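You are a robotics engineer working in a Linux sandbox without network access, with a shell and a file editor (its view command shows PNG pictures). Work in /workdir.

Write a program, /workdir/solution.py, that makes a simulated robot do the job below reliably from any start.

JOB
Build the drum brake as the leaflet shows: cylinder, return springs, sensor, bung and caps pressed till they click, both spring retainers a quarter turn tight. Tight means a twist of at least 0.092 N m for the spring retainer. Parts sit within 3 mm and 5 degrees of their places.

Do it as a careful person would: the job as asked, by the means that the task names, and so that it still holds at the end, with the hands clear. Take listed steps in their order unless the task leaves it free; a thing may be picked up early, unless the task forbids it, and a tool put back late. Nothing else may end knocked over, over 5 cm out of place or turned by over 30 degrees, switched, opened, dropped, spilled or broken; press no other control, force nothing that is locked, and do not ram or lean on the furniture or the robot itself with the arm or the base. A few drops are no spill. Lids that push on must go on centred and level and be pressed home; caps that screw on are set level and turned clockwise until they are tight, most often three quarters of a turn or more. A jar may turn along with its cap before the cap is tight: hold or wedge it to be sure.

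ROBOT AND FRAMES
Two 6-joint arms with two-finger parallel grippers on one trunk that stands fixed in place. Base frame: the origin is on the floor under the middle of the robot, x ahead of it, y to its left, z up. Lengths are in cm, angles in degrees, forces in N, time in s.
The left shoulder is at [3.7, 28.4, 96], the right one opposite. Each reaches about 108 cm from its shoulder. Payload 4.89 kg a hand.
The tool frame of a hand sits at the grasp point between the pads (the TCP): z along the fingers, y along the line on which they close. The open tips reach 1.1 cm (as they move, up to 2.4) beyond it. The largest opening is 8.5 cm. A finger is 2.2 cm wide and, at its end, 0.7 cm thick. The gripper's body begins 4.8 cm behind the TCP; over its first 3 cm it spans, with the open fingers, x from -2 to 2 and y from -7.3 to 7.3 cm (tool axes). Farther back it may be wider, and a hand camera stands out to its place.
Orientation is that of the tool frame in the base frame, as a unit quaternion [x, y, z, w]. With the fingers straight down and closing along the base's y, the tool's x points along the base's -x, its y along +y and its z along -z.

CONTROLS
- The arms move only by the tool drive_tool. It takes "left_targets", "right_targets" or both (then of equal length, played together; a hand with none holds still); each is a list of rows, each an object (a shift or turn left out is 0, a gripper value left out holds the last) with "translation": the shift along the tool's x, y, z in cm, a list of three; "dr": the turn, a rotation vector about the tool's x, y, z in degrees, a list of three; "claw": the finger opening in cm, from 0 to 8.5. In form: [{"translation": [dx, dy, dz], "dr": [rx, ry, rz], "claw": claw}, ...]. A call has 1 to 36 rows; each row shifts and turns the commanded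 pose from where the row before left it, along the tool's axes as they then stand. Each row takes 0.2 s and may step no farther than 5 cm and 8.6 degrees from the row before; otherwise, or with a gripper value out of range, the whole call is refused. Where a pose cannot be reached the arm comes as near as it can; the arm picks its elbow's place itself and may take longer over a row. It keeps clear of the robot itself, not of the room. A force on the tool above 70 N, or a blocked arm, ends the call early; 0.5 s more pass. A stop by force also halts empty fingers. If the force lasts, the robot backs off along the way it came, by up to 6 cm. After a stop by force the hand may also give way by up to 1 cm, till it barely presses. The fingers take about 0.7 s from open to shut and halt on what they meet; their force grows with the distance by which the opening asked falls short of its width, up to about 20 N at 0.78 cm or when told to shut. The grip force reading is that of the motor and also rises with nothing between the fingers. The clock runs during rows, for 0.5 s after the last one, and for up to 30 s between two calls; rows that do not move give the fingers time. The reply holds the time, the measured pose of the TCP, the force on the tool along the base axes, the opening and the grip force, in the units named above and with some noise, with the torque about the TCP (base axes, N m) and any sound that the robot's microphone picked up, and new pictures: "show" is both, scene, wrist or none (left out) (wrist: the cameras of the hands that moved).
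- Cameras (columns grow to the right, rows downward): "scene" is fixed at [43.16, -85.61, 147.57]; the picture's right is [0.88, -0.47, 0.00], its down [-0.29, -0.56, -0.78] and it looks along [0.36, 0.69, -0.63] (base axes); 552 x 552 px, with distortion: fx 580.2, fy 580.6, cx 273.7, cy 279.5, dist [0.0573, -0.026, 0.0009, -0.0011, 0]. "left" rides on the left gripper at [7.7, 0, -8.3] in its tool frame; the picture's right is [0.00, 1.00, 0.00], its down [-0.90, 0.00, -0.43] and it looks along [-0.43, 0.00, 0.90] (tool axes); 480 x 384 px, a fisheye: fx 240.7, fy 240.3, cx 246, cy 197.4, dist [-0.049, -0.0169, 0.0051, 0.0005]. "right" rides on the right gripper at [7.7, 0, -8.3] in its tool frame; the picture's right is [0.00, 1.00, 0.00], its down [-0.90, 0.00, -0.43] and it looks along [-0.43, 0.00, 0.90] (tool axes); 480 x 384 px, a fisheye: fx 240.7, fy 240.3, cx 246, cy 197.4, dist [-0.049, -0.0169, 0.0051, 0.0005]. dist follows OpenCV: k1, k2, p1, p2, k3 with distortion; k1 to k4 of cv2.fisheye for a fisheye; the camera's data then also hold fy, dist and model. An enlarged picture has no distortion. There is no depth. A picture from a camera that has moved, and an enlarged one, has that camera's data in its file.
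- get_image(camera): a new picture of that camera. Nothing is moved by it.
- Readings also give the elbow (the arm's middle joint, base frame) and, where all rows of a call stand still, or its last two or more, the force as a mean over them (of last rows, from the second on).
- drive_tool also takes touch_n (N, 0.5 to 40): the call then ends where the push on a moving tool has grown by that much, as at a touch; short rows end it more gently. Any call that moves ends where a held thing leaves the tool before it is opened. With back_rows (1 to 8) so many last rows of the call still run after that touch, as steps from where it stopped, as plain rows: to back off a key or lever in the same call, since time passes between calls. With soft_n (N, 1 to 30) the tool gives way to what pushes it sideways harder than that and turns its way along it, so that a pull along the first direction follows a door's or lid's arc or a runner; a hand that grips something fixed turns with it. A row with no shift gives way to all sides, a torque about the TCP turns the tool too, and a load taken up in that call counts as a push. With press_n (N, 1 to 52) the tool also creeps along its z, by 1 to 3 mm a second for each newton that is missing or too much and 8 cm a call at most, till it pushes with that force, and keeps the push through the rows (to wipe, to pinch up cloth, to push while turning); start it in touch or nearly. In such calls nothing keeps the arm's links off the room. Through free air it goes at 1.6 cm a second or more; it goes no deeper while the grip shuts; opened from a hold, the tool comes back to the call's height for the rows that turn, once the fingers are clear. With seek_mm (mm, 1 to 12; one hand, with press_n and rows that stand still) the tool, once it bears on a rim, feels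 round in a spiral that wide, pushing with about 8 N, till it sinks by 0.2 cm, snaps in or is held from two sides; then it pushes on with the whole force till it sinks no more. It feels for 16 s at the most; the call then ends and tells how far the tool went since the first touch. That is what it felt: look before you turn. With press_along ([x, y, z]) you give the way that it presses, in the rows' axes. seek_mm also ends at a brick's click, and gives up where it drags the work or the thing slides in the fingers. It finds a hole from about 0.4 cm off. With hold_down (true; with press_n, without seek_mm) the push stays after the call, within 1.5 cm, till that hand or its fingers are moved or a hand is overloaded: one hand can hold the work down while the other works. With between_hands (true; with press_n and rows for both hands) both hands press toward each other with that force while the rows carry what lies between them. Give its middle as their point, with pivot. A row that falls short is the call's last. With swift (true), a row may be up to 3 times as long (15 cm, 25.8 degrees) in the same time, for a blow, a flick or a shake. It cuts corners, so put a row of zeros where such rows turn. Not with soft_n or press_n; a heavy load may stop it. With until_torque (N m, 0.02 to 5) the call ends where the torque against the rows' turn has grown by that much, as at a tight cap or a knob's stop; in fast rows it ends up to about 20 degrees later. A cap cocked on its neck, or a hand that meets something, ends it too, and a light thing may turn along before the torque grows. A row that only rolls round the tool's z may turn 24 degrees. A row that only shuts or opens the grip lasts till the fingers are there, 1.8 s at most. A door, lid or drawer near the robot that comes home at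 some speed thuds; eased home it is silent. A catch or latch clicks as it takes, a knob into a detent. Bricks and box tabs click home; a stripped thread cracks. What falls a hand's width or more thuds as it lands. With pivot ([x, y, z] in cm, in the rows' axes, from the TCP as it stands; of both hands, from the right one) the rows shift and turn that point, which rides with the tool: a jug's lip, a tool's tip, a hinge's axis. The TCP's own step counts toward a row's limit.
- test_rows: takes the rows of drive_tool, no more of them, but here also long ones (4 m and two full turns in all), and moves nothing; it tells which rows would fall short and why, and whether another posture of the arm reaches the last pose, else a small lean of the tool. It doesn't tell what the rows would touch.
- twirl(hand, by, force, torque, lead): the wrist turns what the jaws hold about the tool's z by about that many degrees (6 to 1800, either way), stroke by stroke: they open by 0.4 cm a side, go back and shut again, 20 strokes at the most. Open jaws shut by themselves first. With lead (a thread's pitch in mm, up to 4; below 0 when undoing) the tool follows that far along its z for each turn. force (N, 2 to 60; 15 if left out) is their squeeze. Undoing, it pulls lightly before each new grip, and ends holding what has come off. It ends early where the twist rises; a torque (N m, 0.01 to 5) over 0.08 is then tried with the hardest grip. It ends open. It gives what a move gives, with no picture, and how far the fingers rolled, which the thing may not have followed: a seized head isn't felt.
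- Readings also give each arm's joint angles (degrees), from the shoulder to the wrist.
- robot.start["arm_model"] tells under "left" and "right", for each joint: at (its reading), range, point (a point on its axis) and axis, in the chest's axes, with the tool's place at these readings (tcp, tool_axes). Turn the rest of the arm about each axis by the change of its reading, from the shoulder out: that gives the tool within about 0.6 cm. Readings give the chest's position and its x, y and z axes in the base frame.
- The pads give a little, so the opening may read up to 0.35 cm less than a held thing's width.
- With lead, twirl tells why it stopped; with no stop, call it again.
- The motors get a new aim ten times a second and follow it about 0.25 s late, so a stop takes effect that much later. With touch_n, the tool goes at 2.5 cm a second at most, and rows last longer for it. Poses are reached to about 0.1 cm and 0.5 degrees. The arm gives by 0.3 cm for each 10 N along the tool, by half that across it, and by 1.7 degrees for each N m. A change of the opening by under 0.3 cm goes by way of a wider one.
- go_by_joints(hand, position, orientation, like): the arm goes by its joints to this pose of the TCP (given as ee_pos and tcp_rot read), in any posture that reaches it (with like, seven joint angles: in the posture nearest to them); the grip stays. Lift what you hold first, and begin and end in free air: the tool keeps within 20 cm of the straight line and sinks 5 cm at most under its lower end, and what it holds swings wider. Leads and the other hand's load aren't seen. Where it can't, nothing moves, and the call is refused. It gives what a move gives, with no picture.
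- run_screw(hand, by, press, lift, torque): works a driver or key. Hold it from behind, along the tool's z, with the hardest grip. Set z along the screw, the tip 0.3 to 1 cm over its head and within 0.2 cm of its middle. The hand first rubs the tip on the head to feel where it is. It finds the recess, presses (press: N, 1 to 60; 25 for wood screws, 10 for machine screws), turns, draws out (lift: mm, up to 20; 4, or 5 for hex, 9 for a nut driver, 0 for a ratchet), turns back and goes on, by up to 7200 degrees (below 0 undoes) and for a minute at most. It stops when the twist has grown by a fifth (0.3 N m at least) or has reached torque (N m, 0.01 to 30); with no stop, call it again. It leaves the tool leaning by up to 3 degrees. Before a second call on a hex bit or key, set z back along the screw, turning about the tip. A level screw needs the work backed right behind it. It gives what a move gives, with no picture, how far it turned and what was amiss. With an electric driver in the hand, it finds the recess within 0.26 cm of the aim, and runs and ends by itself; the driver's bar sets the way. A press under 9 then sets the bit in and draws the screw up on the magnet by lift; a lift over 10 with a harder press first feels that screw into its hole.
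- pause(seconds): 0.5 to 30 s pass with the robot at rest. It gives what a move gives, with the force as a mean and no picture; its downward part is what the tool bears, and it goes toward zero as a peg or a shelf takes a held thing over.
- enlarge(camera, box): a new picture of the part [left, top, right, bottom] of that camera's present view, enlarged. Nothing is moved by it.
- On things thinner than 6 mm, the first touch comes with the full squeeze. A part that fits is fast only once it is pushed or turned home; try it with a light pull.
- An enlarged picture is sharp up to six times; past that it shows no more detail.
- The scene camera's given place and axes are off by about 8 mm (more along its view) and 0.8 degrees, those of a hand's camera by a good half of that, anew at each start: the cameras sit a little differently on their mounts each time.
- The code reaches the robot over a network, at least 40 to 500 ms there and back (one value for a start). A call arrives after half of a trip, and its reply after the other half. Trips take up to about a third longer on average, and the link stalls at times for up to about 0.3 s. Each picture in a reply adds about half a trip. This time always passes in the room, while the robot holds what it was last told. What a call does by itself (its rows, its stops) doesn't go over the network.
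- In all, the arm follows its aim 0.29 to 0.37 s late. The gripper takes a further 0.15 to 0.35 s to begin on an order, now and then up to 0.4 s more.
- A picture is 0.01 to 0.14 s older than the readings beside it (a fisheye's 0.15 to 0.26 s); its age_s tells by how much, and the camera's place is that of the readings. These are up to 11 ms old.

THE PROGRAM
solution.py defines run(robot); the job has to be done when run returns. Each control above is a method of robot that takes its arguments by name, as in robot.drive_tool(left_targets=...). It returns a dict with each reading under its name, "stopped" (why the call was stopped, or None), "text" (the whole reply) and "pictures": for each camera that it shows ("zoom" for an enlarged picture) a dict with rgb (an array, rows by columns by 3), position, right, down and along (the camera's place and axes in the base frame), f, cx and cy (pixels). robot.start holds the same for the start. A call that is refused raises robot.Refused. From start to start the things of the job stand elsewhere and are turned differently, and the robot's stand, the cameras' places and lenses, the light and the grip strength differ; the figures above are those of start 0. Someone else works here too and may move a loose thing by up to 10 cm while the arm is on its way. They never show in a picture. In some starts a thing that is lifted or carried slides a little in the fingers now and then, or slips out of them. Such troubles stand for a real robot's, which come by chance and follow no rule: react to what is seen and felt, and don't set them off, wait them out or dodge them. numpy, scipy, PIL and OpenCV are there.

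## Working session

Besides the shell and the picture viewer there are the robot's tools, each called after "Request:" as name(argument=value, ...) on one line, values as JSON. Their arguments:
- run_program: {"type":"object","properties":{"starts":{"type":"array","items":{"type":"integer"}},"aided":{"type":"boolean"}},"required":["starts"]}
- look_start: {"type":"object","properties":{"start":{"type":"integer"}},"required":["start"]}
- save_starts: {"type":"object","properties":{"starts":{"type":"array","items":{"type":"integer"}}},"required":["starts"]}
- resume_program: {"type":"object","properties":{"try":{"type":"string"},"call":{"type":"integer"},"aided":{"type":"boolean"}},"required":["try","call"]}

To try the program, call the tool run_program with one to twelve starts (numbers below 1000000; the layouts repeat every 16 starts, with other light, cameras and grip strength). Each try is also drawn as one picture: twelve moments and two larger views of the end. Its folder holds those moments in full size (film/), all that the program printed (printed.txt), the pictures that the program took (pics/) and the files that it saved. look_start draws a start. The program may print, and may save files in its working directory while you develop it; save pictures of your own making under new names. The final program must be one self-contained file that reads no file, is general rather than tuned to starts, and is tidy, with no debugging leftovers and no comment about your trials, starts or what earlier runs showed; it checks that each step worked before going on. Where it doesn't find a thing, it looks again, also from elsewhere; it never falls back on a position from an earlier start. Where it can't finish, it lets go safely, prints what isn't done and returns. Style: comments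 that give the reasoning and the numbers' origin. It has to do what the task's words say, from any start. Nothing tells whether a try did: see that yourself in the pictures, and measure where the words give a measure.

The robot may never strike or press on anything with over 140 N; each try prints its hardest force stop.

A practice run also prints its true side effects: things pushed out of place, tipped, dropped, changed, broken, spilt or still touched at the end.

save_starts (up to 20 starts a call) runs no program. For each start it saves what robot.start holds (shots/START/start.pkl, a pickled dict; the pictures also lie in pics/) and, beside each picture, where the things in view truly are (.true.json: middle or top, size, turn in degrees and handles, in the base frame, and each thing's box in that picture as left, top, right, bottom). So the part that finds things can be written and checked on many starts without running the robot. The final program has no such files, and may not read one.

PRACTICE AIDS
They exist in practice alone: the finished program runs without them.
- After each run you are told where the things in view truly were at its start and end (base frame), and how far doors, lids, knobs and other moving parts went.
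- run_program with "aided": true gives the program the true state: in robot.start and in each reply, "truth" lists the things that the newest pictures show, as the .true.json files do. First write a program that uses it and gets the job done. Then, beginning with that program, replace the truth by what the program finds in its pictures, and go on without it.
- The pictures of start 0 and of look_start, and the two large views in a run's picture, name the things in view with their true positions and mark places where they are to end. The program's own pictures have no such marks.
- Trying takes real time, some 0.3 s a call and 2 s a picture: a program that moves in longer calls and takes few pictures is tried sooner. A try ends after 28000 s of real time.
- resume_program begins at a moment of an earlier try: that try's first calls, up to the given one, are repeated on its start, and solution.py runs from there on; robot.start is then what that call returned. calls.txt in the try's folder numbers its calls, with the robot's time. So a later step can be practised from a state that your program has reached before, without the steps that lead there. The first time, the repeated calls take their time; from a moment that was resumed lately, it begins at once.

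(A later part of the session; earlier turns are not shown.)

View /workdir/pics/s.png

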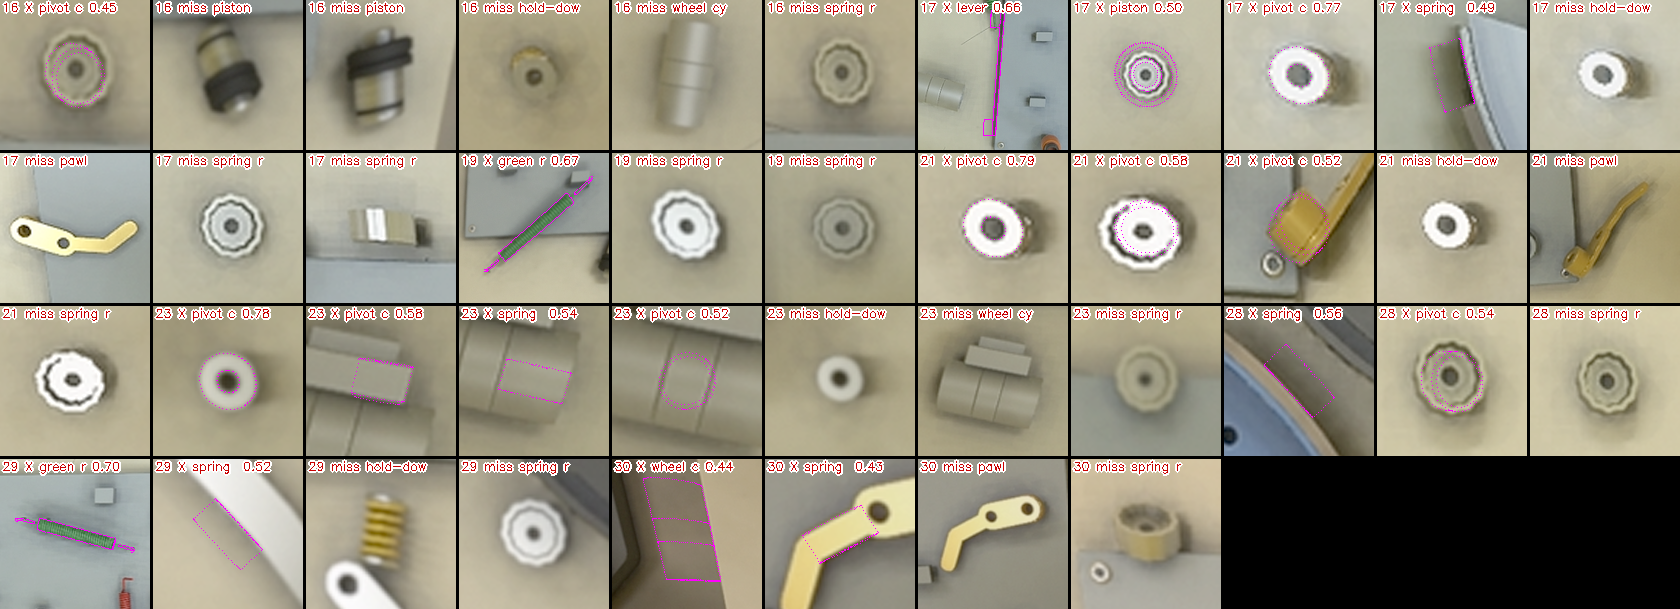

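```bash
cd /workdir; ls; wc -l src/*.py dev/*.py; cat src/a_base.py src/b_solids.py
```

```text
dev
pics
runs
shots
solution.py
src
start0
  121 src/a_base.py
  255 src/b_solids.py
  152 src/c_shapes.py
  118 src/c_toparts.py
  199 src/d_vision.py
  203 src/e_arm.py
   44 src/f_calibration.py
   99 src/g_search.py
  126 src/h_bench.py
   43 dev/ba0.py
   24 dev/cal0.py
   42 dev/cam.py
  104 dev/dv.py
   20 dev/fit1.py
   19 dev/fit2.py
   19 dev/fit3.py
   21 dev/fit4.py
   13 dev/hook.py
   40 dev/mv.py
   19 dev/sheet.py
   15 dev/t_cal.py
   18 dev/t_capture.py
   16 dev/t_det.py
    6 dev/t_leaf.py
   11 dev/t_show.py
   44 dev/tmp_arm.py
 1791 total
"""Builds the drum brake of the leaflet with two arms and their hand cameras.

Lengths are in cm, angles in degrees, forces in N. Shapes and seats were measured in enlarged
pictures of the parts; where anything lies is found anew at every start, by fitting these
shapes to the edges in the pictures.
"""
import functools
import itertools

import cv2
import numpy as np
from scipy import ndimage
from scipy.optimize import least_squares, linprog
from scipy.spatial.transform import Rotation

X, Y, Z = np.eye(3)


class Trouble(Exception):
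    """A step did not work out; the message says what was seen or felt."""


# ---------------------------------------------------------------------------- geometry

def norm(v):
    return np.linalg.norm(v, axis=-1)


def dot(a, b):
    return (a * b).sum(-1)


def unit(v):
    v = np.asarray(v, float)
    return v / np.maximum(norm(v), 1e-12)[..., None]


def turn(axis, degrees):
    return cv2.Rodrigues(unit(axis) * np.radians(degrees))[0]


def rotvec(R):
    return Rotation.from_matrix(R).as_rotvec(degrees=True)


def from_rotvec(v):
    return turn(v, norm(v))


def angle(a, b):
    return np.degrees(np.arccos(np.clip(dot(unit(a), unit(b)), -1, 1)))


def heading(v):
    return np.degrees(np.arctan2(v[..., 1], v[..., 0]))


def bearing(degrees):
    """Level unit vectors with these headings."""
    a = np.radians(degrees)
    return np.stack([np.cos(a), np.sin(a), np.zeros_like(a)], -1)


def swing(a, b):
    """The least rotation that takes direction a to direction b."""
    axis = np.cross(a, b)
    if norm(axis) < 1e-9:
        axis = np.cross(a, X if abs(unit(a)[0]) < 0.9 else Y)
    return turn(axis, angle(a, b))


def frame(y, z):
    """Right-handed axes with this z, and y as near to the given one as can be."""
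    x = unit(np.cross(y, z))
    return np.stack(np.broadcast_arrays(x, np.cross(unit(z), x), unit(z)), -1)


class Pose:
    """A rigid motion, or a stack of them: call it on points, chain it with @."""

    def __init__(self, p=(0, 0, 0), R=np.eye(3)):
        self.p, self.R = np.array(p, float), np.array(R, float)

    def __call__(self, points):
        points = np.asarray(points)
        return points @ self.R.swapaxes(-1, -2) + (self.p[..., None, :] if points.ndim > 1 else self.p)

    def __matmul__(self, other):
        return Pose(self(other.p), self.R @ other.R)

    def __getitem__(self, index):
        return Pose(self.p[index], self.R[index])

    @property
    def z(self):
        return self.R[..., 2]

    @property
    def inv(self):
        return Pose(-self.p @ self.R, self.R.T)

    def shifted(self, by):
        return Pose(self.p + by, self.R)

    def advanced(self, length):
        return self.shifted(length * self.z)

    def turned(self, R, about):
        return Pose(R @ (self.p - about) + about, R @ self.R)

    def toward(self, other, share):
        return Pose(self.p + share * (other.p - self.p),
                    self.R @ from_rotvec(share * rotvec(self.R.T @ other.R)))

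    def gap(self, other):
        """Distance and angle to another pose."""
        return norm(other.p - self.p), norm(rotvec(self.R.T @ other.R))


def stacked(poses):
    return Pose([pose.p for pose in poses], [pose.R for pose in poses])


# ---------------------------------------------------------------------------- solids

FAR = 1.2    # distances to a solid are known up to here; no clearance that is asked for is larger
CELL = 0.02  # raster of the distance maps


def stations(a, b, step):
    """Evenly spread points on the line from a to b, about a step apart."""
    n = max(1, round(norm(b - a) / step))
    return a + (np.arange(n)[:, None] + 0.5) / n * (b - a)


def edge_rows(points, tangent, normal_a, normal_b):
    """Edge samples as rows of place, direction and the normals of the two faces that meet."""
    return np.stack(np.broadcast_arrays(points, tangent, normal_a, normal_b), -2).reshape(-1, 4, 3)


class Outline:
    """Signed distance to closed loops in a plane; a loop inside another is a hole."""

    def __init__(self, loops):
        self.low = np.vstack(loops).min(0) - FAR
        size = np.ceil((np.vstack(loops).max(0) + FAR - self.low) / CELL).astype(int) + 2
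        mask = np.zeros(size[::-1], np.uint8)
        cv2.fillPoly(mask, [np.round((loop - self.low) / CELL).astype(np.int32) for loop in loops], 1)
        inside, outside = (cv2.distanceTransform(m, cv2.DIST_L2, 5) for m in (mask, 1 - mask))
        # hundredths of a cm fit a byte
        self.map = np.clip((outside - inside + mask) * CELL * 100, -120, 120).astype(np.int8)

    def __call__(self, u, v):
        rows, columns = self.map.shape
        i = np.clip((v - self.low[1]) / CELL + 0.5, 0, rows - 1).astype(int)
        j = np.clip((u - self.low[0]) / CELL + 0.5, 0, columns - 1).astype(int)
        return self.map[i, j] / 100


class Turned:
    """A solid of revolution; its profile of (radius, height) runs out, up and back in."""

    def __init__(self, profile, at=(0, 0, 0), axis=Z):
        self.profile = np.array(profile, float)
        self.pose = Pose(at, swing(Z, axis))
        r, z = self.profile.T
        self.low, self.high = np.array([-r.max(), -r.max(), z.min()]), np.array([r.max(), r.max(), z.max()])

    def outline(self):
        r, z = self.profile.T
        return Outline([np.c_[np.where(r > 0, r, -FAR), z]])  # the axis is no surface

    def distance(self, p):
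        return self.outline(np.hypot(p[:, 0], p[:, 1]), p[:, 2])

    def edges(self, step):
        corners, following = self.profile, np.roll(self.profile, -1, 0)
        runs = unit(following - corners)
        normals = np.c_[runs[:, 1], -runs[:, 0]]

        def spun(rz, degrees):
            return rz[..., :1] * bearing(degrees) + rz[..., 1:] * Z

        for i, (a, b) in enumerate(zip(corners, following)):
            if a[0] > 0:
                around = np.linspace(0, 360, max(6, round(2 * np.pi * a[0] / step)), endpoint=False)
                yield edge_rows(spun(a, around), bearing(around + 90),
                                spun(normals[i - 1], around), spun(normals[i], around))
            if max(a[0], b[0]) > 0 and abs(runs[i, 1]) > 0.05:
                half = min(15.0, 4 / np.sqrt(max(a[0], b[0])))  # facets within 0.03 mm of round
                around = np.arange(0, 360, 2 * half)
                yield edge_rows(spun(stations(a, b, step)[:, None], around), spun(runs[i], around),
                                spun(normals[i], around - half), spun(normals[i], around + half))


class Slab:
    """A flat solid: an anticlockwise outline with round holes (x, y, radius), between two heights."""

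    def __init__(self, loop, bottom, top, holes=(), pose=Pose()):
        self.loops = [np.array(loop, float)] + [arc((x, y), r, 360, 0)[:-1] for x, y, r in holes]
        self.pose = pose
        self.low, self.high = np.r_[self.loops[0].min(0), bottom], np.r_[self.loops[0].max(0), top]

    def outline(self):
        return Outline(self.loops)

    def distance(self, p):
        across = self.outline(p[:, 0], p[:, 1])
        along = np.maximum(self.low[2] - p[:, 2], p[:, 2] - self.high[2])
        return np.where((across > 0) & (along > 0), np.hypot(across, along), np.maximum(across, along))

    def edges(self, step):
        bottom, top = self.low[2] * Z, self.high[2] * Z
        for loop in self.loops:
            corners = np.c_[loop, np.zeros(len(loop))]
            following = np.roll(corners, -1, 0)
            runs = unit(following - corners)
            normals = np.cross(runs, Z)
            for i, (a, b) in enumerate(zip(corners, following)):
                yield edge_rows(stations(a, b, step) + bottom, runs[i], normals[i], -Z)
                yield edge_rows(stations(a, b, step) + top, runs[i], normals[i], Z)
                yield edge_rows(stations(a + bottom, a + top, step), Z, normals[i - 1], normals[i])


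class Box(Slab):
    """A block given by its three spans."""

    def __init__(self, xs, ys, zs, pose=Pose()):
        (x0, x1), (y0, y1) = sorted(xs), sorted(ys)
        super().__init__([(x0, y0), (x1, y0), (x1, y1), (x0, y1)], *sorted(zs), pose=pose)

    def distance(self, p):
        out = np.maximum(self.low - p, p - self.high)
        return norm(np.maximum(out, 0)) + np.minimum(out.max(1), 0)


def arc(centre, radius, first, last):
    step = min(22.0, 10 / np.sqrt(radius))
    degrees = np.linspace(first, last, int(abs(last - first) / step) + 2)
    return centre + radius * bearing(degrees)[:, :2]


def strip(path, half):
    """Outline of a bar with round ends along a path."""
    def one_side(points):
        runs = unit(np.diff(points, axis=0))
        right = np.c_[runs[:, 1], -runs[:, 0]]
        bends = [p + half * (a + b) / (1 + a @ b) for p, a, b in zip(points[1:], right, right[1:])]
        return bends + list(arc(points[-1], half, heading(right[-1]), heading(right[-1]) + 180))

    path = np.array(path, float)
    return one_side(path) + one_side(path[::-1])


def rod(a, b, radius):
    length = norm(np.subtract(b, a))
    return Turned([(0, 0), (radius, 0), (radius, length), (0, length)], a, np.subtract(b, a))


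def peg(x, y, bottom, top, radius):
    """An upright pin with a blunt point."""
    return Turned([(0, bottom), (radius, bottom), (radius, top - 0.25), (0.4 * radius, top), (0, top)], (x, y, 0))


def ring(x, y, bottom, top, inner, outer):
    return Turned([(inner, bottom), (outer, bottom), (outer, top), (inner, top)], (x, y, 0))


def band(inner, outer, first, last):
    """Outline of a piece of a ring."""
    return np.vstack([arc((0, 0), outer, first, last), arc((0, 0), inner, last, first)])


def lattice(*axes):
    return np.stack(np.meshgrid(*axes, indexing='ij'), -1).reshape(-1, len(axes))


def surface(solids, step):
    """Points all over the faces of these solids, at most a step apart."""
    found = []
    for solid in solids:
        xs, ys, zs = (np.linspace(a, b, int((b - a) / step) + 2) for a, b in zip(solid.low, solid.high))
        for z in zs:
            layer = lattice(xs, ys, [z])
            depth = -solid.distance(layer)
            found.append(solid.pose(layer[(depth > -0.03) & (depth < 0.09)]).astype(np.float32))
    return np.vstack(found)


class Body:
    """A rigid union of solids."""

    def __init__(self, solids, step=0.1):
        self.solids, self.step = solids, step
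        corners = np.array([s.pose(list(itertools.product(*zip(s.low, s.high)))) for s in solids])
        self.lows, self.highs = corners.min(1), corners.max(1)
        self.low, self.high = self.lows.min(0), self.highs.max(0)
        self.centre = (self.low + self.high) / 2

    def distance(self, points, reach=FAR):
        """Signed distance of points, cut off at reach."""
        flat = points.reshape(-1, 3)
        result = np.full(len(flat), reach)
        if len(flat):
            columns = np.ascontiguousarray(flat.T)
            close = ((self.lows - reach < columns.max(1)) & (self.highs + reach > columns.min(1))).all(1)
            for i in np.flatnonzero(close):
                near = np.flatnonzero(((columns > self.lows[i, :, None] - reach)
                                       & (columns < self.highs[i, :, None] + reach)).all(0))
                solid = self.solids[i]
                local = (flat[near] - solid.pose.p) @ solid.pose.R
                result[near] = np.minimum(result[near], solid.distance(local))
        return result.reshape(points.shape[:-1])

    def edges(self):
        rows = []
        for solid in self.solids:
            local = np.vstack(list(solid.edges(self.step))) @ solid.pose.R.T
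            local[:, 0] += solid.pose.p
            rows.append(local)
        rows = np.vstack(rows)
        return rows[self.distance(rows[:, 0], 0.0) > -0.03].astype(np.float32)

    def skin(self):
        """Points all over the edges and the round faces, about 2 mm apart."""
        points = self.edges[:, 0].astype(float)
        return points[np.unique(np.round(points / max(0.2, self.step)), axis=0, return_index=True)[1]]

    def shell(self):
        return surface(self.solids, 0.1)

    def core(self):
        """Points spread evenly through the inside."""
        points = np.random.default_rng(0).uniform(self.low, self.high, (40000, 3))
        return points[self.distance(points, 0.0) < -0.03][:4000]

    def radius(self):
        return norm(self.skin - self.centre).max()

    def hides(self, points, eye, length):
        """Which points this body covers, as seen from eye; the steps are finer than any sheet is thick."""
        steps = np.r_[0.06, 0.14, np.arange(0.25, length, 0.17)]
        rays = points[:, None] + steps[:, None] * unit(eye - points)[:, None]
        return self.distance(rays, 0.0).min(1) < -0.01

    def visible_edges(self, eye, most):
        """Places, directions and weights of the edges seen from eye; creases show less than outlines."""
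        place, direction, a, b = self.edges.transpose(1, 0, 2)
        sight = eye - place
        front_a, front_b = (np.einsum('ij,ij->i', n, sight) > 0 for n in (a, b))
        bend = 1 - np.einsum('ij,ij->i', a, b)
        weight = np.where(front_a != front_b, 1.0, front_a * (bend > 0.2) * np.clip(bend, 0.3, 0.7))
        keep = thinned(np.flatnonzero(weight), 2 * most)
        lifted = place[keep] + 0.03 * unit(a[keep] + b[keep])
        keep = thinned(keep[~self.hides(lifted, eye, min(2 * self.radius, 7))], most)
        return place[keep].astype(float), direction[keep].astype(float), weight[keep]

    @functools.lru_cache(maxsize=None)
    def sketch(self, way):
        """Places and directions of a fixed number of edge points, as seen from far off this way."""
        place, direction, weight = self.visible_edges(self.centre + 40 * unit(way), 250)
        total = np.cumsum(weight * norm(np.cross(direction, unit(way))))
        pick = np.searchsorted(total, (np.arange(60) + 0.5) / 60 * total[-1])
        return np.array([place[pick], direction[pick]])


def thinned(items, most):
    """At most so many of the items; golden-ratio steps keep clear of any period in their order."""
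    return items[(np.arange(len(items)) * 0.618034) % 1 * len(items) < most]
```

```bash
cd /workdir; cat src/c_shapes.py src/c_toparts.py
```

```text
# ---------------------------------------------------------------------------- the brake

# The brake's frame is that of the leaflet's top view: its origin is in the middle of the backing
# plate's face, x points to the blue shoe and y to the cylinder. Places on the shoes are those of
# the blue one; the silver one is its mirror image.
SLOT, BOSS, BUNG_HOLE, CABLE_POST = (0, 8.8), (-4.6, -1.4), (0, -4.2), (3.6, -4.6)
HOLD_PIN, STRUT_PIN, PIVOT_PIN = (9.2, -0.8), (7.2, 3.0), (8.4, 4.8)
RED_HOLE, GREEN_HOLE = (6.1, 5.6), (5.2, -6.6)
PLATE_RADIUS = 12.5
PADS, WEB = 0.3, 2.27    # heights of the pads that bear the shoes, and of a seated shoe's web
BENCH, TRAY = -3.0, -2.0  # the plate stands on a pedestal
BENCH_FRONT, BENCH_HALF = -22.5, 65


def mirrored(place, side):
    return side * place[0], place[1]


def sided(loop, side):
    """An outline on the blue side (1) or its mirror image (-1), still anticlockwise."""
    return (np.array(loop) * (side, 1))[::side]


def plate_body():
    slot = Slab(arc((0, 0), 12.15, 0, 360)[:-1], -0.4, 0, [(*BUNG_HOLE, 0.67)])
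    slot.loops.append(np.array([(-1.25, -0.63), (-1.25, 0.63), (1.25, 0.63), (1.25, -0.63)]) + SLOT)
    cable = [(-3.9, -5.0, 0.3), (-2.2, -5.9, 0.55), (0, -6.2, 0.7), (1.9, -5.8, 0.8), (3.3, -4.9, 0.8)]
    return Body([
        slot, ring(0, 0, -0.4, 0.6, 12.15, PLATE_RADIUS - 0.04), rod((0, 0, 0), (0, 0, 0.13), 1.2),
        *[ring(x, y, 0, 0.22, 0.27, 0.53) for x in (-1.7, 1.7) for y in (-1.7, 1.7)],
        *[Slab(sided(band(10.17, 11.5, -80, 66), side), 0, PADS) for side in (1, -1)],
        *[peg(*mirrored(HOLD_PIN, side), 0, 5.2, 0.2) for side in (1, -1)],
        ring(*BOSS, 0, 1.15, 0.475, 0.98), Box((-1.2, 1.2), (-10.4, -8.4), (0, 2.85)),
        rod((*CABLE_POST, 0), (*CABLE_POST, WEB), 0.6), peg(*CABLE_POST, WEB, 3.52, 0.24),
        *[rod(a, b, 0.3) for a, b in zip(cable, cable[1:])]], step=0.2)


def trays_body():
    """The two trays that are screwed down beside the plate, with their rests and sockets."""
    rests = [(-40.5, 10.8, 0.4, 0.7, 1.12), (-34.5, 10.8, 0.4, 0.7, 1.12), (-41.8, 5, 0.4, 0.7, 1.12),
             (-33.2, 5, 0.4, 0.7, 1.12), (-44.1, -1, 0.6, 0.8, 1.55), (-30.9, -1, 0.6, 0.8, 1.55),
             (-41, -6.05, 1.7, 0.24, 0.8), (-41, -7.95, 1.7, 0.24, 0.8), (37, 5.4, 0.5, 0.8, 0.85),
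             (-44, -13, 0.2, 0.62, 0.95), (-31, -13, 0.2, 0.62, 0.95)]
    for x in (-41.5, -33.5):
        rests += [(x, -11.8, 0.92, 0.2, 1.8), (x, -14.2, 0.92, 0.2, 1.8), (x, -13, 0.92, 1, 0.7)]
    solids = [Box((x - a, x + a), (y - b, y + b), (TRAY, TRAY + h)) for x, y, a, b, h in rests]
    solids += [ring(-32.7, -7, TRAY, TRAY + 1.5, 0.49, 0.78), ring(41.3, 11.2, TRAY, TRAY + 0.82, 0.68, 0.98)]
    for left, right in ((-45.95, -29.05), (29.05, 43.95)):
        solids.append(Box((left, right), (-16.5, 14.35), (BENCH, TRAY)))
        solids += [ring(x, y, TRAY, TRAY + 0.1, 0.15, 0.3) for x in (left + 0.65, right - 0.65) for y in (-15.9, 13.7)]
    return Body(solids, step=0.2)


def shoe_body(side):
    def ends(radius):  # the web is cut off straight, at the anchor and at the piston
        return -np.degrees(np.arccos(1.25 / radius)), np.degrees(np.arccos(4.5 / radius))

    web = np.vstack([arc((0, 0), 10.75, *ends(10.75)), arc((0, 0), 6.8, *ends(6.8)[::-1])])
    holes = [(*mirrored(at, side), r) for at, r in ((HOLD_PIN, 0.26), (RED_HOLE, 0.3), (GREEN_HOLE, 0.3))]
    top = WEB - PADS
    return Body([Slab(sided(web, side), top - 0.34, top, holes),
                 Slab(sided(band(10.75, 10.98, -78, 62.8), side), 0, 3.56),
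                 Slab(sided(band(10.98, 11.4, -66, 52), side), 0.04, 3.53),
                 peg(*mirrored(STRUT_PIN, side), top, 2.87, 0.23),
                 peg(*mirrored(PIVOT_PIN, side), top, 3.88, 0.28)], step=0.15)


def cylinder_body():
    barrel = [(0.97, -2.5), (1.05, -2.6), (1.35, -2.6), (1.35, 2.6), (1.05, 2.6), (0.97, 2.5)]
    return Body([Turned(barrel, (0, 0, 2.9), X), rod((-0.6, 0, 2.9), (0.6, 0, 2.9), 1.35),
                 Box((-1.7, 1.7), (-1, 1), (0.6, 1.8)), Box((-1.2, 1.2), (-0.58, 0.58), (0, 0.7))])


def spring_body(coil, hook):
    solids = [rod((-coil, 0, 0), (coil, 0, 0), 0.51)]
    for s in (1, -1):
        solids += [rod((s * (coil + 0.45), 0, 0), (s * (hook - 0.1), 0, 0), 0.1),
                   rod((s * hook, 0, -0.1), (s * hook, 0, -1.37), 0.1)]
    return Body(solids)


def strut_body():
    eye = [(5.4, 0.69), (5.4, -0.69), *arc((STRUT_PIN[0], 0), 0.69, -90, 90)]
    return Body([rod((-5.4, 0, 0), (5.4, 0, 0), 0.49), rod((-3.8, 0, 0), (-3.4, 0, 0), 1.0),
                 *[Slab(sided(eye, s), -0.15, 0.15, [(s * STRUT_PIN[0], 0, 0.34)]) for s in (1, -1)]])


def lever_body():
    ends = CABLE_POST, PIVOT_PIN
    return Body([Slab(strip([CABLE_POST, (6.83, 1.1), PIVOT_PIN], 0.71), 0.87, 1.22, [(*at, 0.38) for at in ends]),
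                 *[ring(*at, 0, 0.87, 0.38, 0.8) for at in ends]])


def pawl_body():
    pivot, second = mirrored(PIVOT_PIN, -1), mirrored(STRUT_PIN, -1)
    return Body([Slab(strip([second, pivot], 0.75), 0.88, 1.16, [(*second, 0.32), (*pivot, 0.345)]),
                 Slab(strip([(-6.62, 2.56), (-5.32, 1.46), (-3.55, 1.5)], 0.415), 0.88, 1.16),
                 ring(*pivot, 0, 0.88, 0.345, 0.8)])


PISTON_PROFILE = [(0, -1.9), (0.81, -1.9), (0.95, -1.76), (0.95, -1.5), (0.96, -1.5), (0.96, -1.2), (0.95, -1.2),
                  (0.95, 0.11), (1.3, 0.11), (1.3, 0.52), (1.2, 0.62), (1.3, 0.72), (1.3, 1.15), (1.095, 1.31),
                  (0.655, 1.31), (0.655, 1.75), (0.5, 1.9), (0, 1.9)]
BUNG_PROFILE = [(0, 0), (0.53, 0), (0.65, 0.12), (0.65, 0.69), (1, 0.69), (1, 0.94), (0.78, 1.1), (0.65, 1.1),
                (0.65, 2.2), (0.55, 2.3), (0, 2.3)]
SENSOR_PROFILE = [(0, 0), (0.335, 0), (0.445, 0.11), (0.445, 1.42), (0.79, 1.42), (0.79, 3.05), (0.67, 3.17),
                  (0.59, 3.17), (0.59, 4), (0.41, 4), (0.41, 3.17), (0, 3.17)]
HOLD_DOWN_PROFILE = [(0.26, 0), (0.73, 0), (0.73, 0.15), (0.69, 0.15), (0.69, 2.05), (0.73, 2.05), (0.73, 2.2),
                     (0.26, 2.2)]
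RETAINER_PROFILE = [(0.25, 0), (0.976, 0), (0.976, 0.9), (0.79, 0.9), (0.69, 0.53), (0.25, 0.53)]
CAP_PROFILE = [(0.3, 0), (0.745, 0), (0.745, 0.91), (0.635, 1), (0, 1), (0, 0.7), (0.3, 0.7)]

PLATE, TRAYS = plate_body(), trays_body()
# The leaflet's stand, from the middle of its lower edge: a tent 42 cm wide whose face leans back by
# 30 degrees. The body is a centimetre larger, as its printed frame may be taken for its edge.
LEAFLET_HALF, LEAFLET_SLOPE = 21, turn(X, 60)
LEAFLET = Body([Box((-22, 22), (-1, 31), (0.9, 1), Pose(R=LEAFLET_SLOPE)), Box((-22, 22), (14, 21), (27, 27.1))], step=0.5)


# ---------------------------------------------------------------------------- the hand

PAD_HALF, PAD_LENGTH = 1.1, 3.7


def tip_reach(opening):
    """How far the tips stand out beyond the TCP: the fingers swing on links of 5.7 cm."""
    return 2.4 - 5.715 + np.sqrt(5.715 ** 2 - (opening / 2 - 0.6) ** 2)


class Hand:
    """The gripper at some opening, in the tool's frame."""

    def __init__(self, opening):
        tip, half = tip_reach(opening), opening / 2

        def pair(wide, thick, first, last):
            return [Box((-wide, wide), (s * half, s * (half + thick)), (tip - last, tip - first)) for s in (1, -1)]

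        fingers = pair(PAD_HALF, 0.7, 0, 0.6) + pair(PAD_HALF, 1.35, 0.6, 3.9)
        rest = pair(1.5, 2.9, 3.9, 6.5) + [
            Box((-2, 2), (-half - 4, half + 4), (-5.5, tip - 6.3)), Box((-2, 2), (-7.3, 7.3), (-9.5, -5.5)),
            Box((-5.5, 4), (-4, 4), (-14, -8.3)), Box((4, 10), (-1.5, 1.5), (-11.5, -8.3))]
        self.body = Body(fingers + rest[:-2])  # what may stand in a camera's way
        self.fingers, self.rest = surface(fingers, 0.38), surface(rest, 1.2)
        self.corners = surface(fingers, 9)


@functools.lru_cache(maxsize=None)
def hand_at(opening):
    return Hand(opening)


# ---------------------------------------------------------------------------- the parts

class Grip:
    """Two opposite faces of a part, width apart across the closing way, that the pads meet along the line from a to b."""

    def __init__(self, a, b, closing, width, cost=0.0):
        self.a, self.b, self.closing = np.array(a, float), np.array(b, float), unit(closing)
        self.width, self.cost = width, cost


class Kind:
    """A kind of part. It goes into a seat against its own z, and is guided over the last depth cm.

    ups are the directions, in its own frame, that can point up when it lies on a level.
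    """

    def __init__(self, name, body, seats, depth, grips, ups, flip=None, tint=None, clicks=False):
        self.name, self.body, self.seats, self.depth, self.grips = name, body, seats, depth, grips
        self.rests, self.tint, self.clicks = [swing(up, Z) for up in ups], tint, clicks
        self.round = len(body.solids) == 1
        self.bar = body.high[0] > 5 * body.high[1]
        # the turns that leave the part looking the same
        spins = [Pose(R=turn(Z, a)) for a in range(0, 360, 15 if self.round else 360)]
        self.turns = spins + ([] if flip is None else [s @ Pose().turned(turn(flip, 180), body.centre) for s in spins])

    def balance(self):
        middle = self.body.core.mean(0)
        return middle * Z if self.round else middle

    def oddness(self, pose):
        """What is taken off a score where the part would not lie the usual way up. Round bars lie anyhow."""
        return 0.1 * (not self.bar and min(angle(t.R @ self.rests[0][2], pose.R[2]) for t in self.turns[::2]) > 35)

    def like(self, pose, other):
        """Of the poses that look like this one, the nearest to the other."""
        best = min((pose @ t for t in self.turns), key=lambda same: same.gap(other)[1])
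        return Pose(best.p, swing(other.z, best.z) @ other.R) if self.round else best

    def offset(self, pose, other):
        """How far a part's middle is from where the other pose has it, and by how much it is turned."""
        return norm(pose(self.body.centre) - other(self.body.centre)), self.like(pose, other).gap(other)[1]

    def alike(self, pose, other, length, degrees):
        return norm(pose(self.body.centre) - other(self.body.centre)) < length and self.offset(pose, other)[1] < degrees


def turned_kind(name, profile, seats, depth, bands, ups, **more):
    grips = [Grip((0, 0, low), (0, 0, high), Y, 2 * radius, *cost) for low, high, radius, *cost in bands]
    return Kind(name, Body([Turned(profile)]), seats, depth, grips, ups, **more)


def round_grips(first, last, radius, height=0.0):
    """Grips from all sides of a round bar along x."""
    return [Grip((first, 0, height), (last, 0, height), turn(X, roll) @ Y, 2 * radius) for roll in range(0, 180, 10)]


def flat_grip(a, b, height, width):
    """A grip on the two edges of a level strip."""
    return Grip((*a, height), (*b, height), np.cross(Z, np.subtract((*b, 0), (*a, 0))), width)


def shoe_grips(side):
    """From the web's inner edge across to the lining; or, where that edge is covered, on the rim alone."""
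    grips = []
    for degrees in range(-58, 47, 4):
        out = bearing(degrees) * (side, 1, 1)
        grips += [Grip(9.05 * out + 1.2 * Z, 9.05 * out + 2.4 * Z, out, 4.7),
                  Grip(11.05 * out + 2.3 * Z, 11.05 * out + 3.5 * Z, out, 0.7, cost=3)]
    return grips


def both_sides(place, height):
    return [Pose((*mirrored(place, side), height)) for side in (-1, 1)]


def rolls(*degrees):
    return [turn(X, roll) @ Z for roll in degrees]


def shoe_kind(name, side, tint):
    return Kind(name, shoe_body(side), [Pose(PADS * Z)], 3.3, shoe_grips(side), [Z, -Z], tint=tint)


def spring_kind(tint, coil, hole):
    return Kind(f'{tint} return spring', spring_body(coil, hole[0]), [Pose((0, hole[1], WEB + 0.55))], 0.82,
                round_grips(-coil, coil, 0.52), rolls(80, 40, 130, 180), flip=Z, tint=tint, clicks=True)


CYLINDER = Kind('wheel cylinder', cylinder_body(), [Pose((*SLOT, -0.6))], 0.6,
                round_grips(-2.6, 2.6, 1.35, 2.9), [Z, (0, 0.99, 0.16), X], flip=Z, clicks=True)
PISTON = turned_kind('piston', PISTON_PROFILE, [Pose((2.5 * s, SLOT[1], 2.3), turn(Y, 90 * s)) for s in (-1, 1)], 2.0,
                     [(0.11, 1.15, 1.3)], [(0.98, 0, 0.18), Z, -Z])
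BUNG = turned_kind('bung', BUNG_PROFILE, [Pose((*BUNG_HOLE, -0.69))], 0.69, [(1.1, 2.2, 0.65)],
                   [Z, (0.96, 0, -0.27), (0.85, 0, 0.52), -Z], clicks=True)
SENSOR = turned_kind('sensor', SENSOR_PROFILE, [Pose((*BOSS, 1.15 - 1.42))], 1.42, [(1.45, 3.05, 0.79)],
                     [Z, X, -Z], tint='orange', clicks=True)
BLUE_SHOE, SILVER_SHOE = shoe_kind('blue shoe', 1, 'blue'), shoe_kind('silver shoe', -1, None)
STRUT = Kind('strut', strut_body(), [Pose((0, STRUT_PIN[1], WEB + 0.15))], 0.9, round_grips(-3.3, 5.4, 0.49),
             [up - 0.05 * X for up in rolls(0, 45, -45, 90)], flip=X, tint='yellow')
RED_SPRING, GREEN_SPRING = spring_kind('red', 4.8, RED_HOLE), spring_kind('green', 3.47, GREEN_HOLE)
HOLD_DOWN = turned_kind('hold-down spring', HOLD_DOWN_PROFILE, both_sides(HOLD_PIN, WEB), 2.93, [(0, 2.2, 0.72)],
                        [Z, X], flip=X, tint='yellow')
RETAINER = turned_kind('spring retainer', RETAINER_PROFILE, both_sides(HOLD_PIN, WEB + 2.2), 0.73, [(0, 0.9, 0.97)],
                       [Z, X, -Z])
PAWL = Kind('pawl', pawl_body(), [Pose(WEB * Z)], 1.91, [flat_grip((-7.2, 3.0), (-8.4, 4.8), 1.0, 1.55)],
            [(-0.09, 0.16, 0.98), (-0.62, -0.79, 0), (0.82, 0.57, 0), -Z], tint='yellow')
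LEVER = Kind('lever', lever_body(), [Pose(WEB * Z)], 1.91,
             [flat_grip(CABLE_POST, (6.83, 1.1), 1.0, 1.42), flat_grip((6.83, 1.1), PIVOT_PIN, 1.0, 1.42)],
             [Z, (0.86, -0.44, -0.26), (-0.87, 0.44, 0.22), -Z])
CAP = turned_kind('pivot cap', CAP_PROFILE, both_sides(PIVOT_PIN, WEB + 1.22), 0.7, [(0, 0.91, 0.745)],
                  [Z, X, -Z], clicks=True)

# In the leaflet's order.
KINDS = [CYLINDER, PISTON, BUNG, SENSOR, BLUE_SHOE, SILVER_SHOE, STRUT, RED_SPRING, GREEN_SPRING, HOLD_DOWN,
         RETAINER, PAWL, LEVER, CAP]
```

```bash
cd /workdir; cat src/d_vision.py
```

```text
# ---------------------------------------------------------------------------- pictures

class View:
    """A picture with the pose of its camera."""

    def __init__(self, picture, eye):
        self.rgb, self.eye = picture.get('rgb'), eye
        self.f = np.array([picture['f'], picture.get('fy', picture['f'])])
        self.c = np.array([picture['cx'], picture['cy']])
        self.fisheye = picture['dist'] if picture.get('model') == 'fisheye' else None
        self.cast = np.array([0.05, 0.23])  # the bench's beige as this camera shows it
        self.screens = []  # (body, pose) of the hands, which may stand in the line of sight

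    def project(self, points):
        local = (np.asarray(points) - self.eye.p) @ self.eye.R
        if self.fisheye is None:
            return local[..., :2] / np.maximum(local[..., 2:], 0.1) * self.f + self.c
        off = np.maximum(norm(local[..., :2]), 1e-9)
        theta = np.arctan2(off, local[..., 2])
        bent = theta * np.polyval([*self.fisheye[::-1], 1], theta ** 2)
        return local[..., :2] * (bent / off)[..., None] * self.f + self.c

    def ray(self, pixels):
        flat = (np.asarray(pixels) - self.c) / self.f
        return unit(np.concatenate([flat, np.ones_like(flat[..., :1])], -1) @ self.eye.R.T)

    def on_level(self, pixels, height):
        ray = self.ray(pixels)
        return self.eye.p + ray * (height - self.eye.p[2]) / ray[..., 2:]

    def shows(self, points, border=3):
        pixels = self.project(points)
        return ((pixels > border) & (pixels < np.array(self.rgb.shape[1::-1]) - 1 - border)).all(-1)

    def pixel_size(self, point):
        return (point - self.eye.p) @ self.eye.R[:, 2] / self.f[0]

    def sample(self, image, points):
        """Values of an image of this view at a two-dimensional array of points."""
        return cv2.remap(image, self.project(points).astype(np.float32), None, cv2.INTER_LINEAR)

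    def field(self):
        return edge_field(self.rgb)

    def tints(self):
        """For each pixel, the place of its colour in TINTS. The bounds lie halfway between the parts' colours."""
        rgb = cv2.GaussianBlur(self.rgb, (0, 0), 0.8)
        red, yellow = np.moveaxis(chroma(rgb) - self.cast, -1, 0)
        glaring = rgb[..., 0] > 235
        return np.select([red - yellow > 0.5, red > 0.33, (red < -0.3) & (yellow > 0), red + yellow < -0.38,
                          yellow > 0.29 - 0.25 * glaring, rgb.max(2) < 0.42 * np.percentile(rgb[::9, ::9], 80)],
                         range(1, len(TINTS))).astype(np.uint8)

    def tint_match(self, kind, pose):
        """From 0 to 1, how well the colours within the outline suit this kind; for a stack of poses too."""
        pixels = self.project(pose(kind.body.core[:60])).round().astype(int)
        seen = self.tints[np.clip(pixels[..., 1], 0, len(self.tints) - 1), np.clip(pixels[..., 0], 0, len(self.tints) - 1)]
        plain = (seen == 0) | (seen >= TINTS.index('yellow'))  # bare steel mirrors a yellow wall or a dark hand
        own = seen == TINTS.index(kind.tint) if kind.tint else plain
        return np.minimum(own.mean(-1) / (0.2 if kind.round and kind.tint else 0.6), 1) * (own | plain).mean(-1)

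    def explained(self, kind, pose):
        """The share of the picture's edges within a part's outline that its shape, or its coil, accounts for."""
        body = kind.body
        pixel = self.pixel_size(pose(body.centre))
        inside, edges = (self.project(pose(p)).round().astype(int)
                         for p in (body.core, body.visible_edges(pose.inv(self.eye.p), 1000)[0]))
        low, high = np.clip([edges.min(0), edges.max(0) + 1], 0, len(self.rgb))
        if (high - low).min() < 5:
            return 1.0

        def within(pixels, length):
            blank = np.ones((high - low)[::-1], np.uint8)
            blank[tuple((pixels[((pixels >= low) & (pixels < high)).all(1)] - low).T[::-1])] = 0
            return cv2.distanceTransform(blank, cv2.DIST_L2, 3) < length

        window = np.s_[low[1]:high[1], low[0]:high[0]]
        strength = np.clip(norm(self.field[window]) - 1.5, 0, 4) * within(inside, 0.1 / pixel)
        known = within(edges, max(0.09 / pixel, 1.6))
        if kind.tint:
            known |= within(np.argwhere(self.tints[window].T == TINTS.index(kind.tint)) + low, max(0.09 / pixel, 1.6))
        faint = 1.5 / pixel
        return (strength[known].sum() + faint) / (strength.sum() + faint)


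TINTS = [None, 'red', 'orange', 'green', 'blue', 'yellow', 'black']


def chroma(rgb):
    """Red over green and green over blue, as logarithms."""
    return -np.diff(np.log(rgb + np.float32(10)))


def edge_field(rgb, shown=..., blur=1.1):
    """Colour edges as vectors at twice the gradient's angle; a length of 1 is a just clear edge.

    The logarithm makes the contrast independent of the exposure. Most of any picture is plain,
    so the median gradient tells its grain.
    """
    image = cv2.GaussianBlur(np.log(rgb.astype(np.float32) + 30), (0, 0), blur)
    gx, gy = cv2.Scharr(image, -1, 1, 0, scale=1 / 32), cv2.Scharr(image, -1, 0, 1, scale=1 / 32)
    third = np.full((1, 3), 1 / 3, np.float32)
    a, b = cv2.transform(gx * gx - gy * gy, third), cv2.transform(2 * gx * gy, third)
    slope = np.sqrt(cv2.magnitude(a, b)) + 1e-9
    clear = max(0.008, 4 * float(np.median(slope[shown][::7])))
    return cv2.merge([a, b]) / (slope * clear)[..., None]


class Probes:
    """Short search lines across a body's edges in one view, with the picture edges they cross."""

    def __init__(self, body, pose, view, reach, screens, most):
        eye = view.eye.p
        place, direction, weight = body.visible_edges(pose.inv(eye), most)
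        points, direction = pose(place), direction @ pose.R.T
        across = np.cross(direction, unit(points - eye))
        self.wanted = weight @ norm(across)
        keep = view.shows(points) & (norm(across) > 0.25)
        for other, where in [*screens, *view.screens]:
            keep[keep] = ~other.hides(where.inv(points[keep]), where.inv(eye), 9)
        self.place, self.start = place[keep], points[keep]
        self.weight, self.across = (weight * norm(across))[keep], unit(across[keep])
        self.pixel = view.pixel_size(pose(body.centre))
        count = int(np.clip(reach / self.pixel, 4, 30))
        shifts = np.linspace(-reach, reach, 2 * count + 1)
        self.shift = np.tile(shifts[1:-1], (len(self.start), 1))
        self.strength = np.zeros_like(self.shift)
        if not keep.any():
            return
        run = unit(view.project(self.start + 0.01 * direction[keep]) - view.project(self.start))
        doubled = np.c_[run[:, 1] ** 2 - run[:, 0] ** 2, -2 * run[:, 0] * run[:, 1]]
        field = view.sample(view.field, self.start[:, None] + shifts[:, None] * self.across[:, None])
        size = norm(field) + 1e-6
        profile = size * np.maximum(np.einsum('ijk,ik->ij', field, doubled) / size, 0) ** 3
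        before, here, after = profile[:, :-2], profile[:, 1:-1], profile[:, 2:]
        peak = (here > before) & (here >= after)
        self.shift += peak * (after - before) / np.maximum(2 * here - before - after, 1e-6) * reach / count / 2
        self.strength = peak * here

    def match(self, pose, spread):
        """For each line: how far off the picture's edge is, how much that counts, and how well it is met."""
        spread = max(spread, 1.1 * self.pixel)
        off = self.shift - np.einsum('ij,ij->i', pose(self.place) - self.start, self.across)[:, None]
        near = np.exp(-0.5 * (off / spread) ** 2)
        clear = self.strength ** 2 / (1 + self.strength ** 2)
        pull = near * clear * np.sqrt(np.minimum(self.strength, 9))  # of two edges, prefer the stronger
        total = pull.sum(1)
        return (pull * off).sum(1) / (total + 1e-9), self.weight * total / (total + 0.25), (near * clear).max(1)


class Fit:
    """The pose near a guess at which a body's edges lie best on those of the views.

    score is the share of the expected edges that the pictures show, weakest the same for the
    worst view, seen the share that nothing hides. belief is (pose, axes, give): a pose that is
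    known beforehand, to within so many cm and degrees along and about these axes.
    """

    def __init__(self, body, pose, views, reaches=(0.4, 0.15, 0.08), screens=(), belief=None, most=200):
        for reach in reaches:
            self.probes = [Probes(body, pose, view, reach, screens, most) for view in views]
            for spread in np.geomspace(reach / 2, reach / 6, 5):
                pose = self.improved(body, pose, spread, belief)
        self.pose, self.centre = pose, body.centre
        met = np.array([p.match(pose, 0.03)[2] @ p.weight for p in self.probes])
        weight = np.array([p.weight.sum() for p in self.probes])
        self.score = met.sum() / (weight.sum() + 1)
        self.weakest = ((met + 3 * self.score) / (weight + 3)).min()
        self.seen = weight.sum() / sum(p.wanted for p in self.probes)

    def misfit(self, pose):
        """Six numbers whose squares add up to how much worse the edges would lie at that pose."""
        off = np.r_[pose(self.centre) - self.pose(self.centre), np.radians(rotvec(pose.R @ self.pose.R.T))]
        return off @ np.linalg.cholesky(self.normal)

    def improved(self, body, pose, spread, belief):
        """One Gauss-Newton step; a little damping stills what the views leave open."""
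        centre = pose(body.centre)
        normal = np.diag([0.1] * 3 + [0.02] * 3)
        target = np.zeros(6)
        for probes in self.probes:
            off, weight, _ = probes.match(pose, spread)
            rows = np.c_[probes.across, np.cross(pose(probes.place) - centre, probes.across)]
            normal += rows.T @ (rows * weight[:, None])
            target += rows.T @ (off * weight)
        self.normal = normal.copy()
        if belief:
            known, axes, give = belief
            # edge errors go together along an edge, so one sample counts as good to only 1 mm
            rows = np.kron(np.eye(2), axes.T) * (0.1 / np.r_[give[:3], np.radians(give[3:])])[:, None]
            off = np.r_[known(body.centre) - centre, np.radians(rotvec(known.R @ pose.R.T))]
            normal += rows.T @ rows
            target += rows.T @ rows @ off
        step = np.linalg.solve(normal, target)
        return pose.turned(from_rotvec(np.degrees(step[3:])), centre).shifted(step[:3])
```

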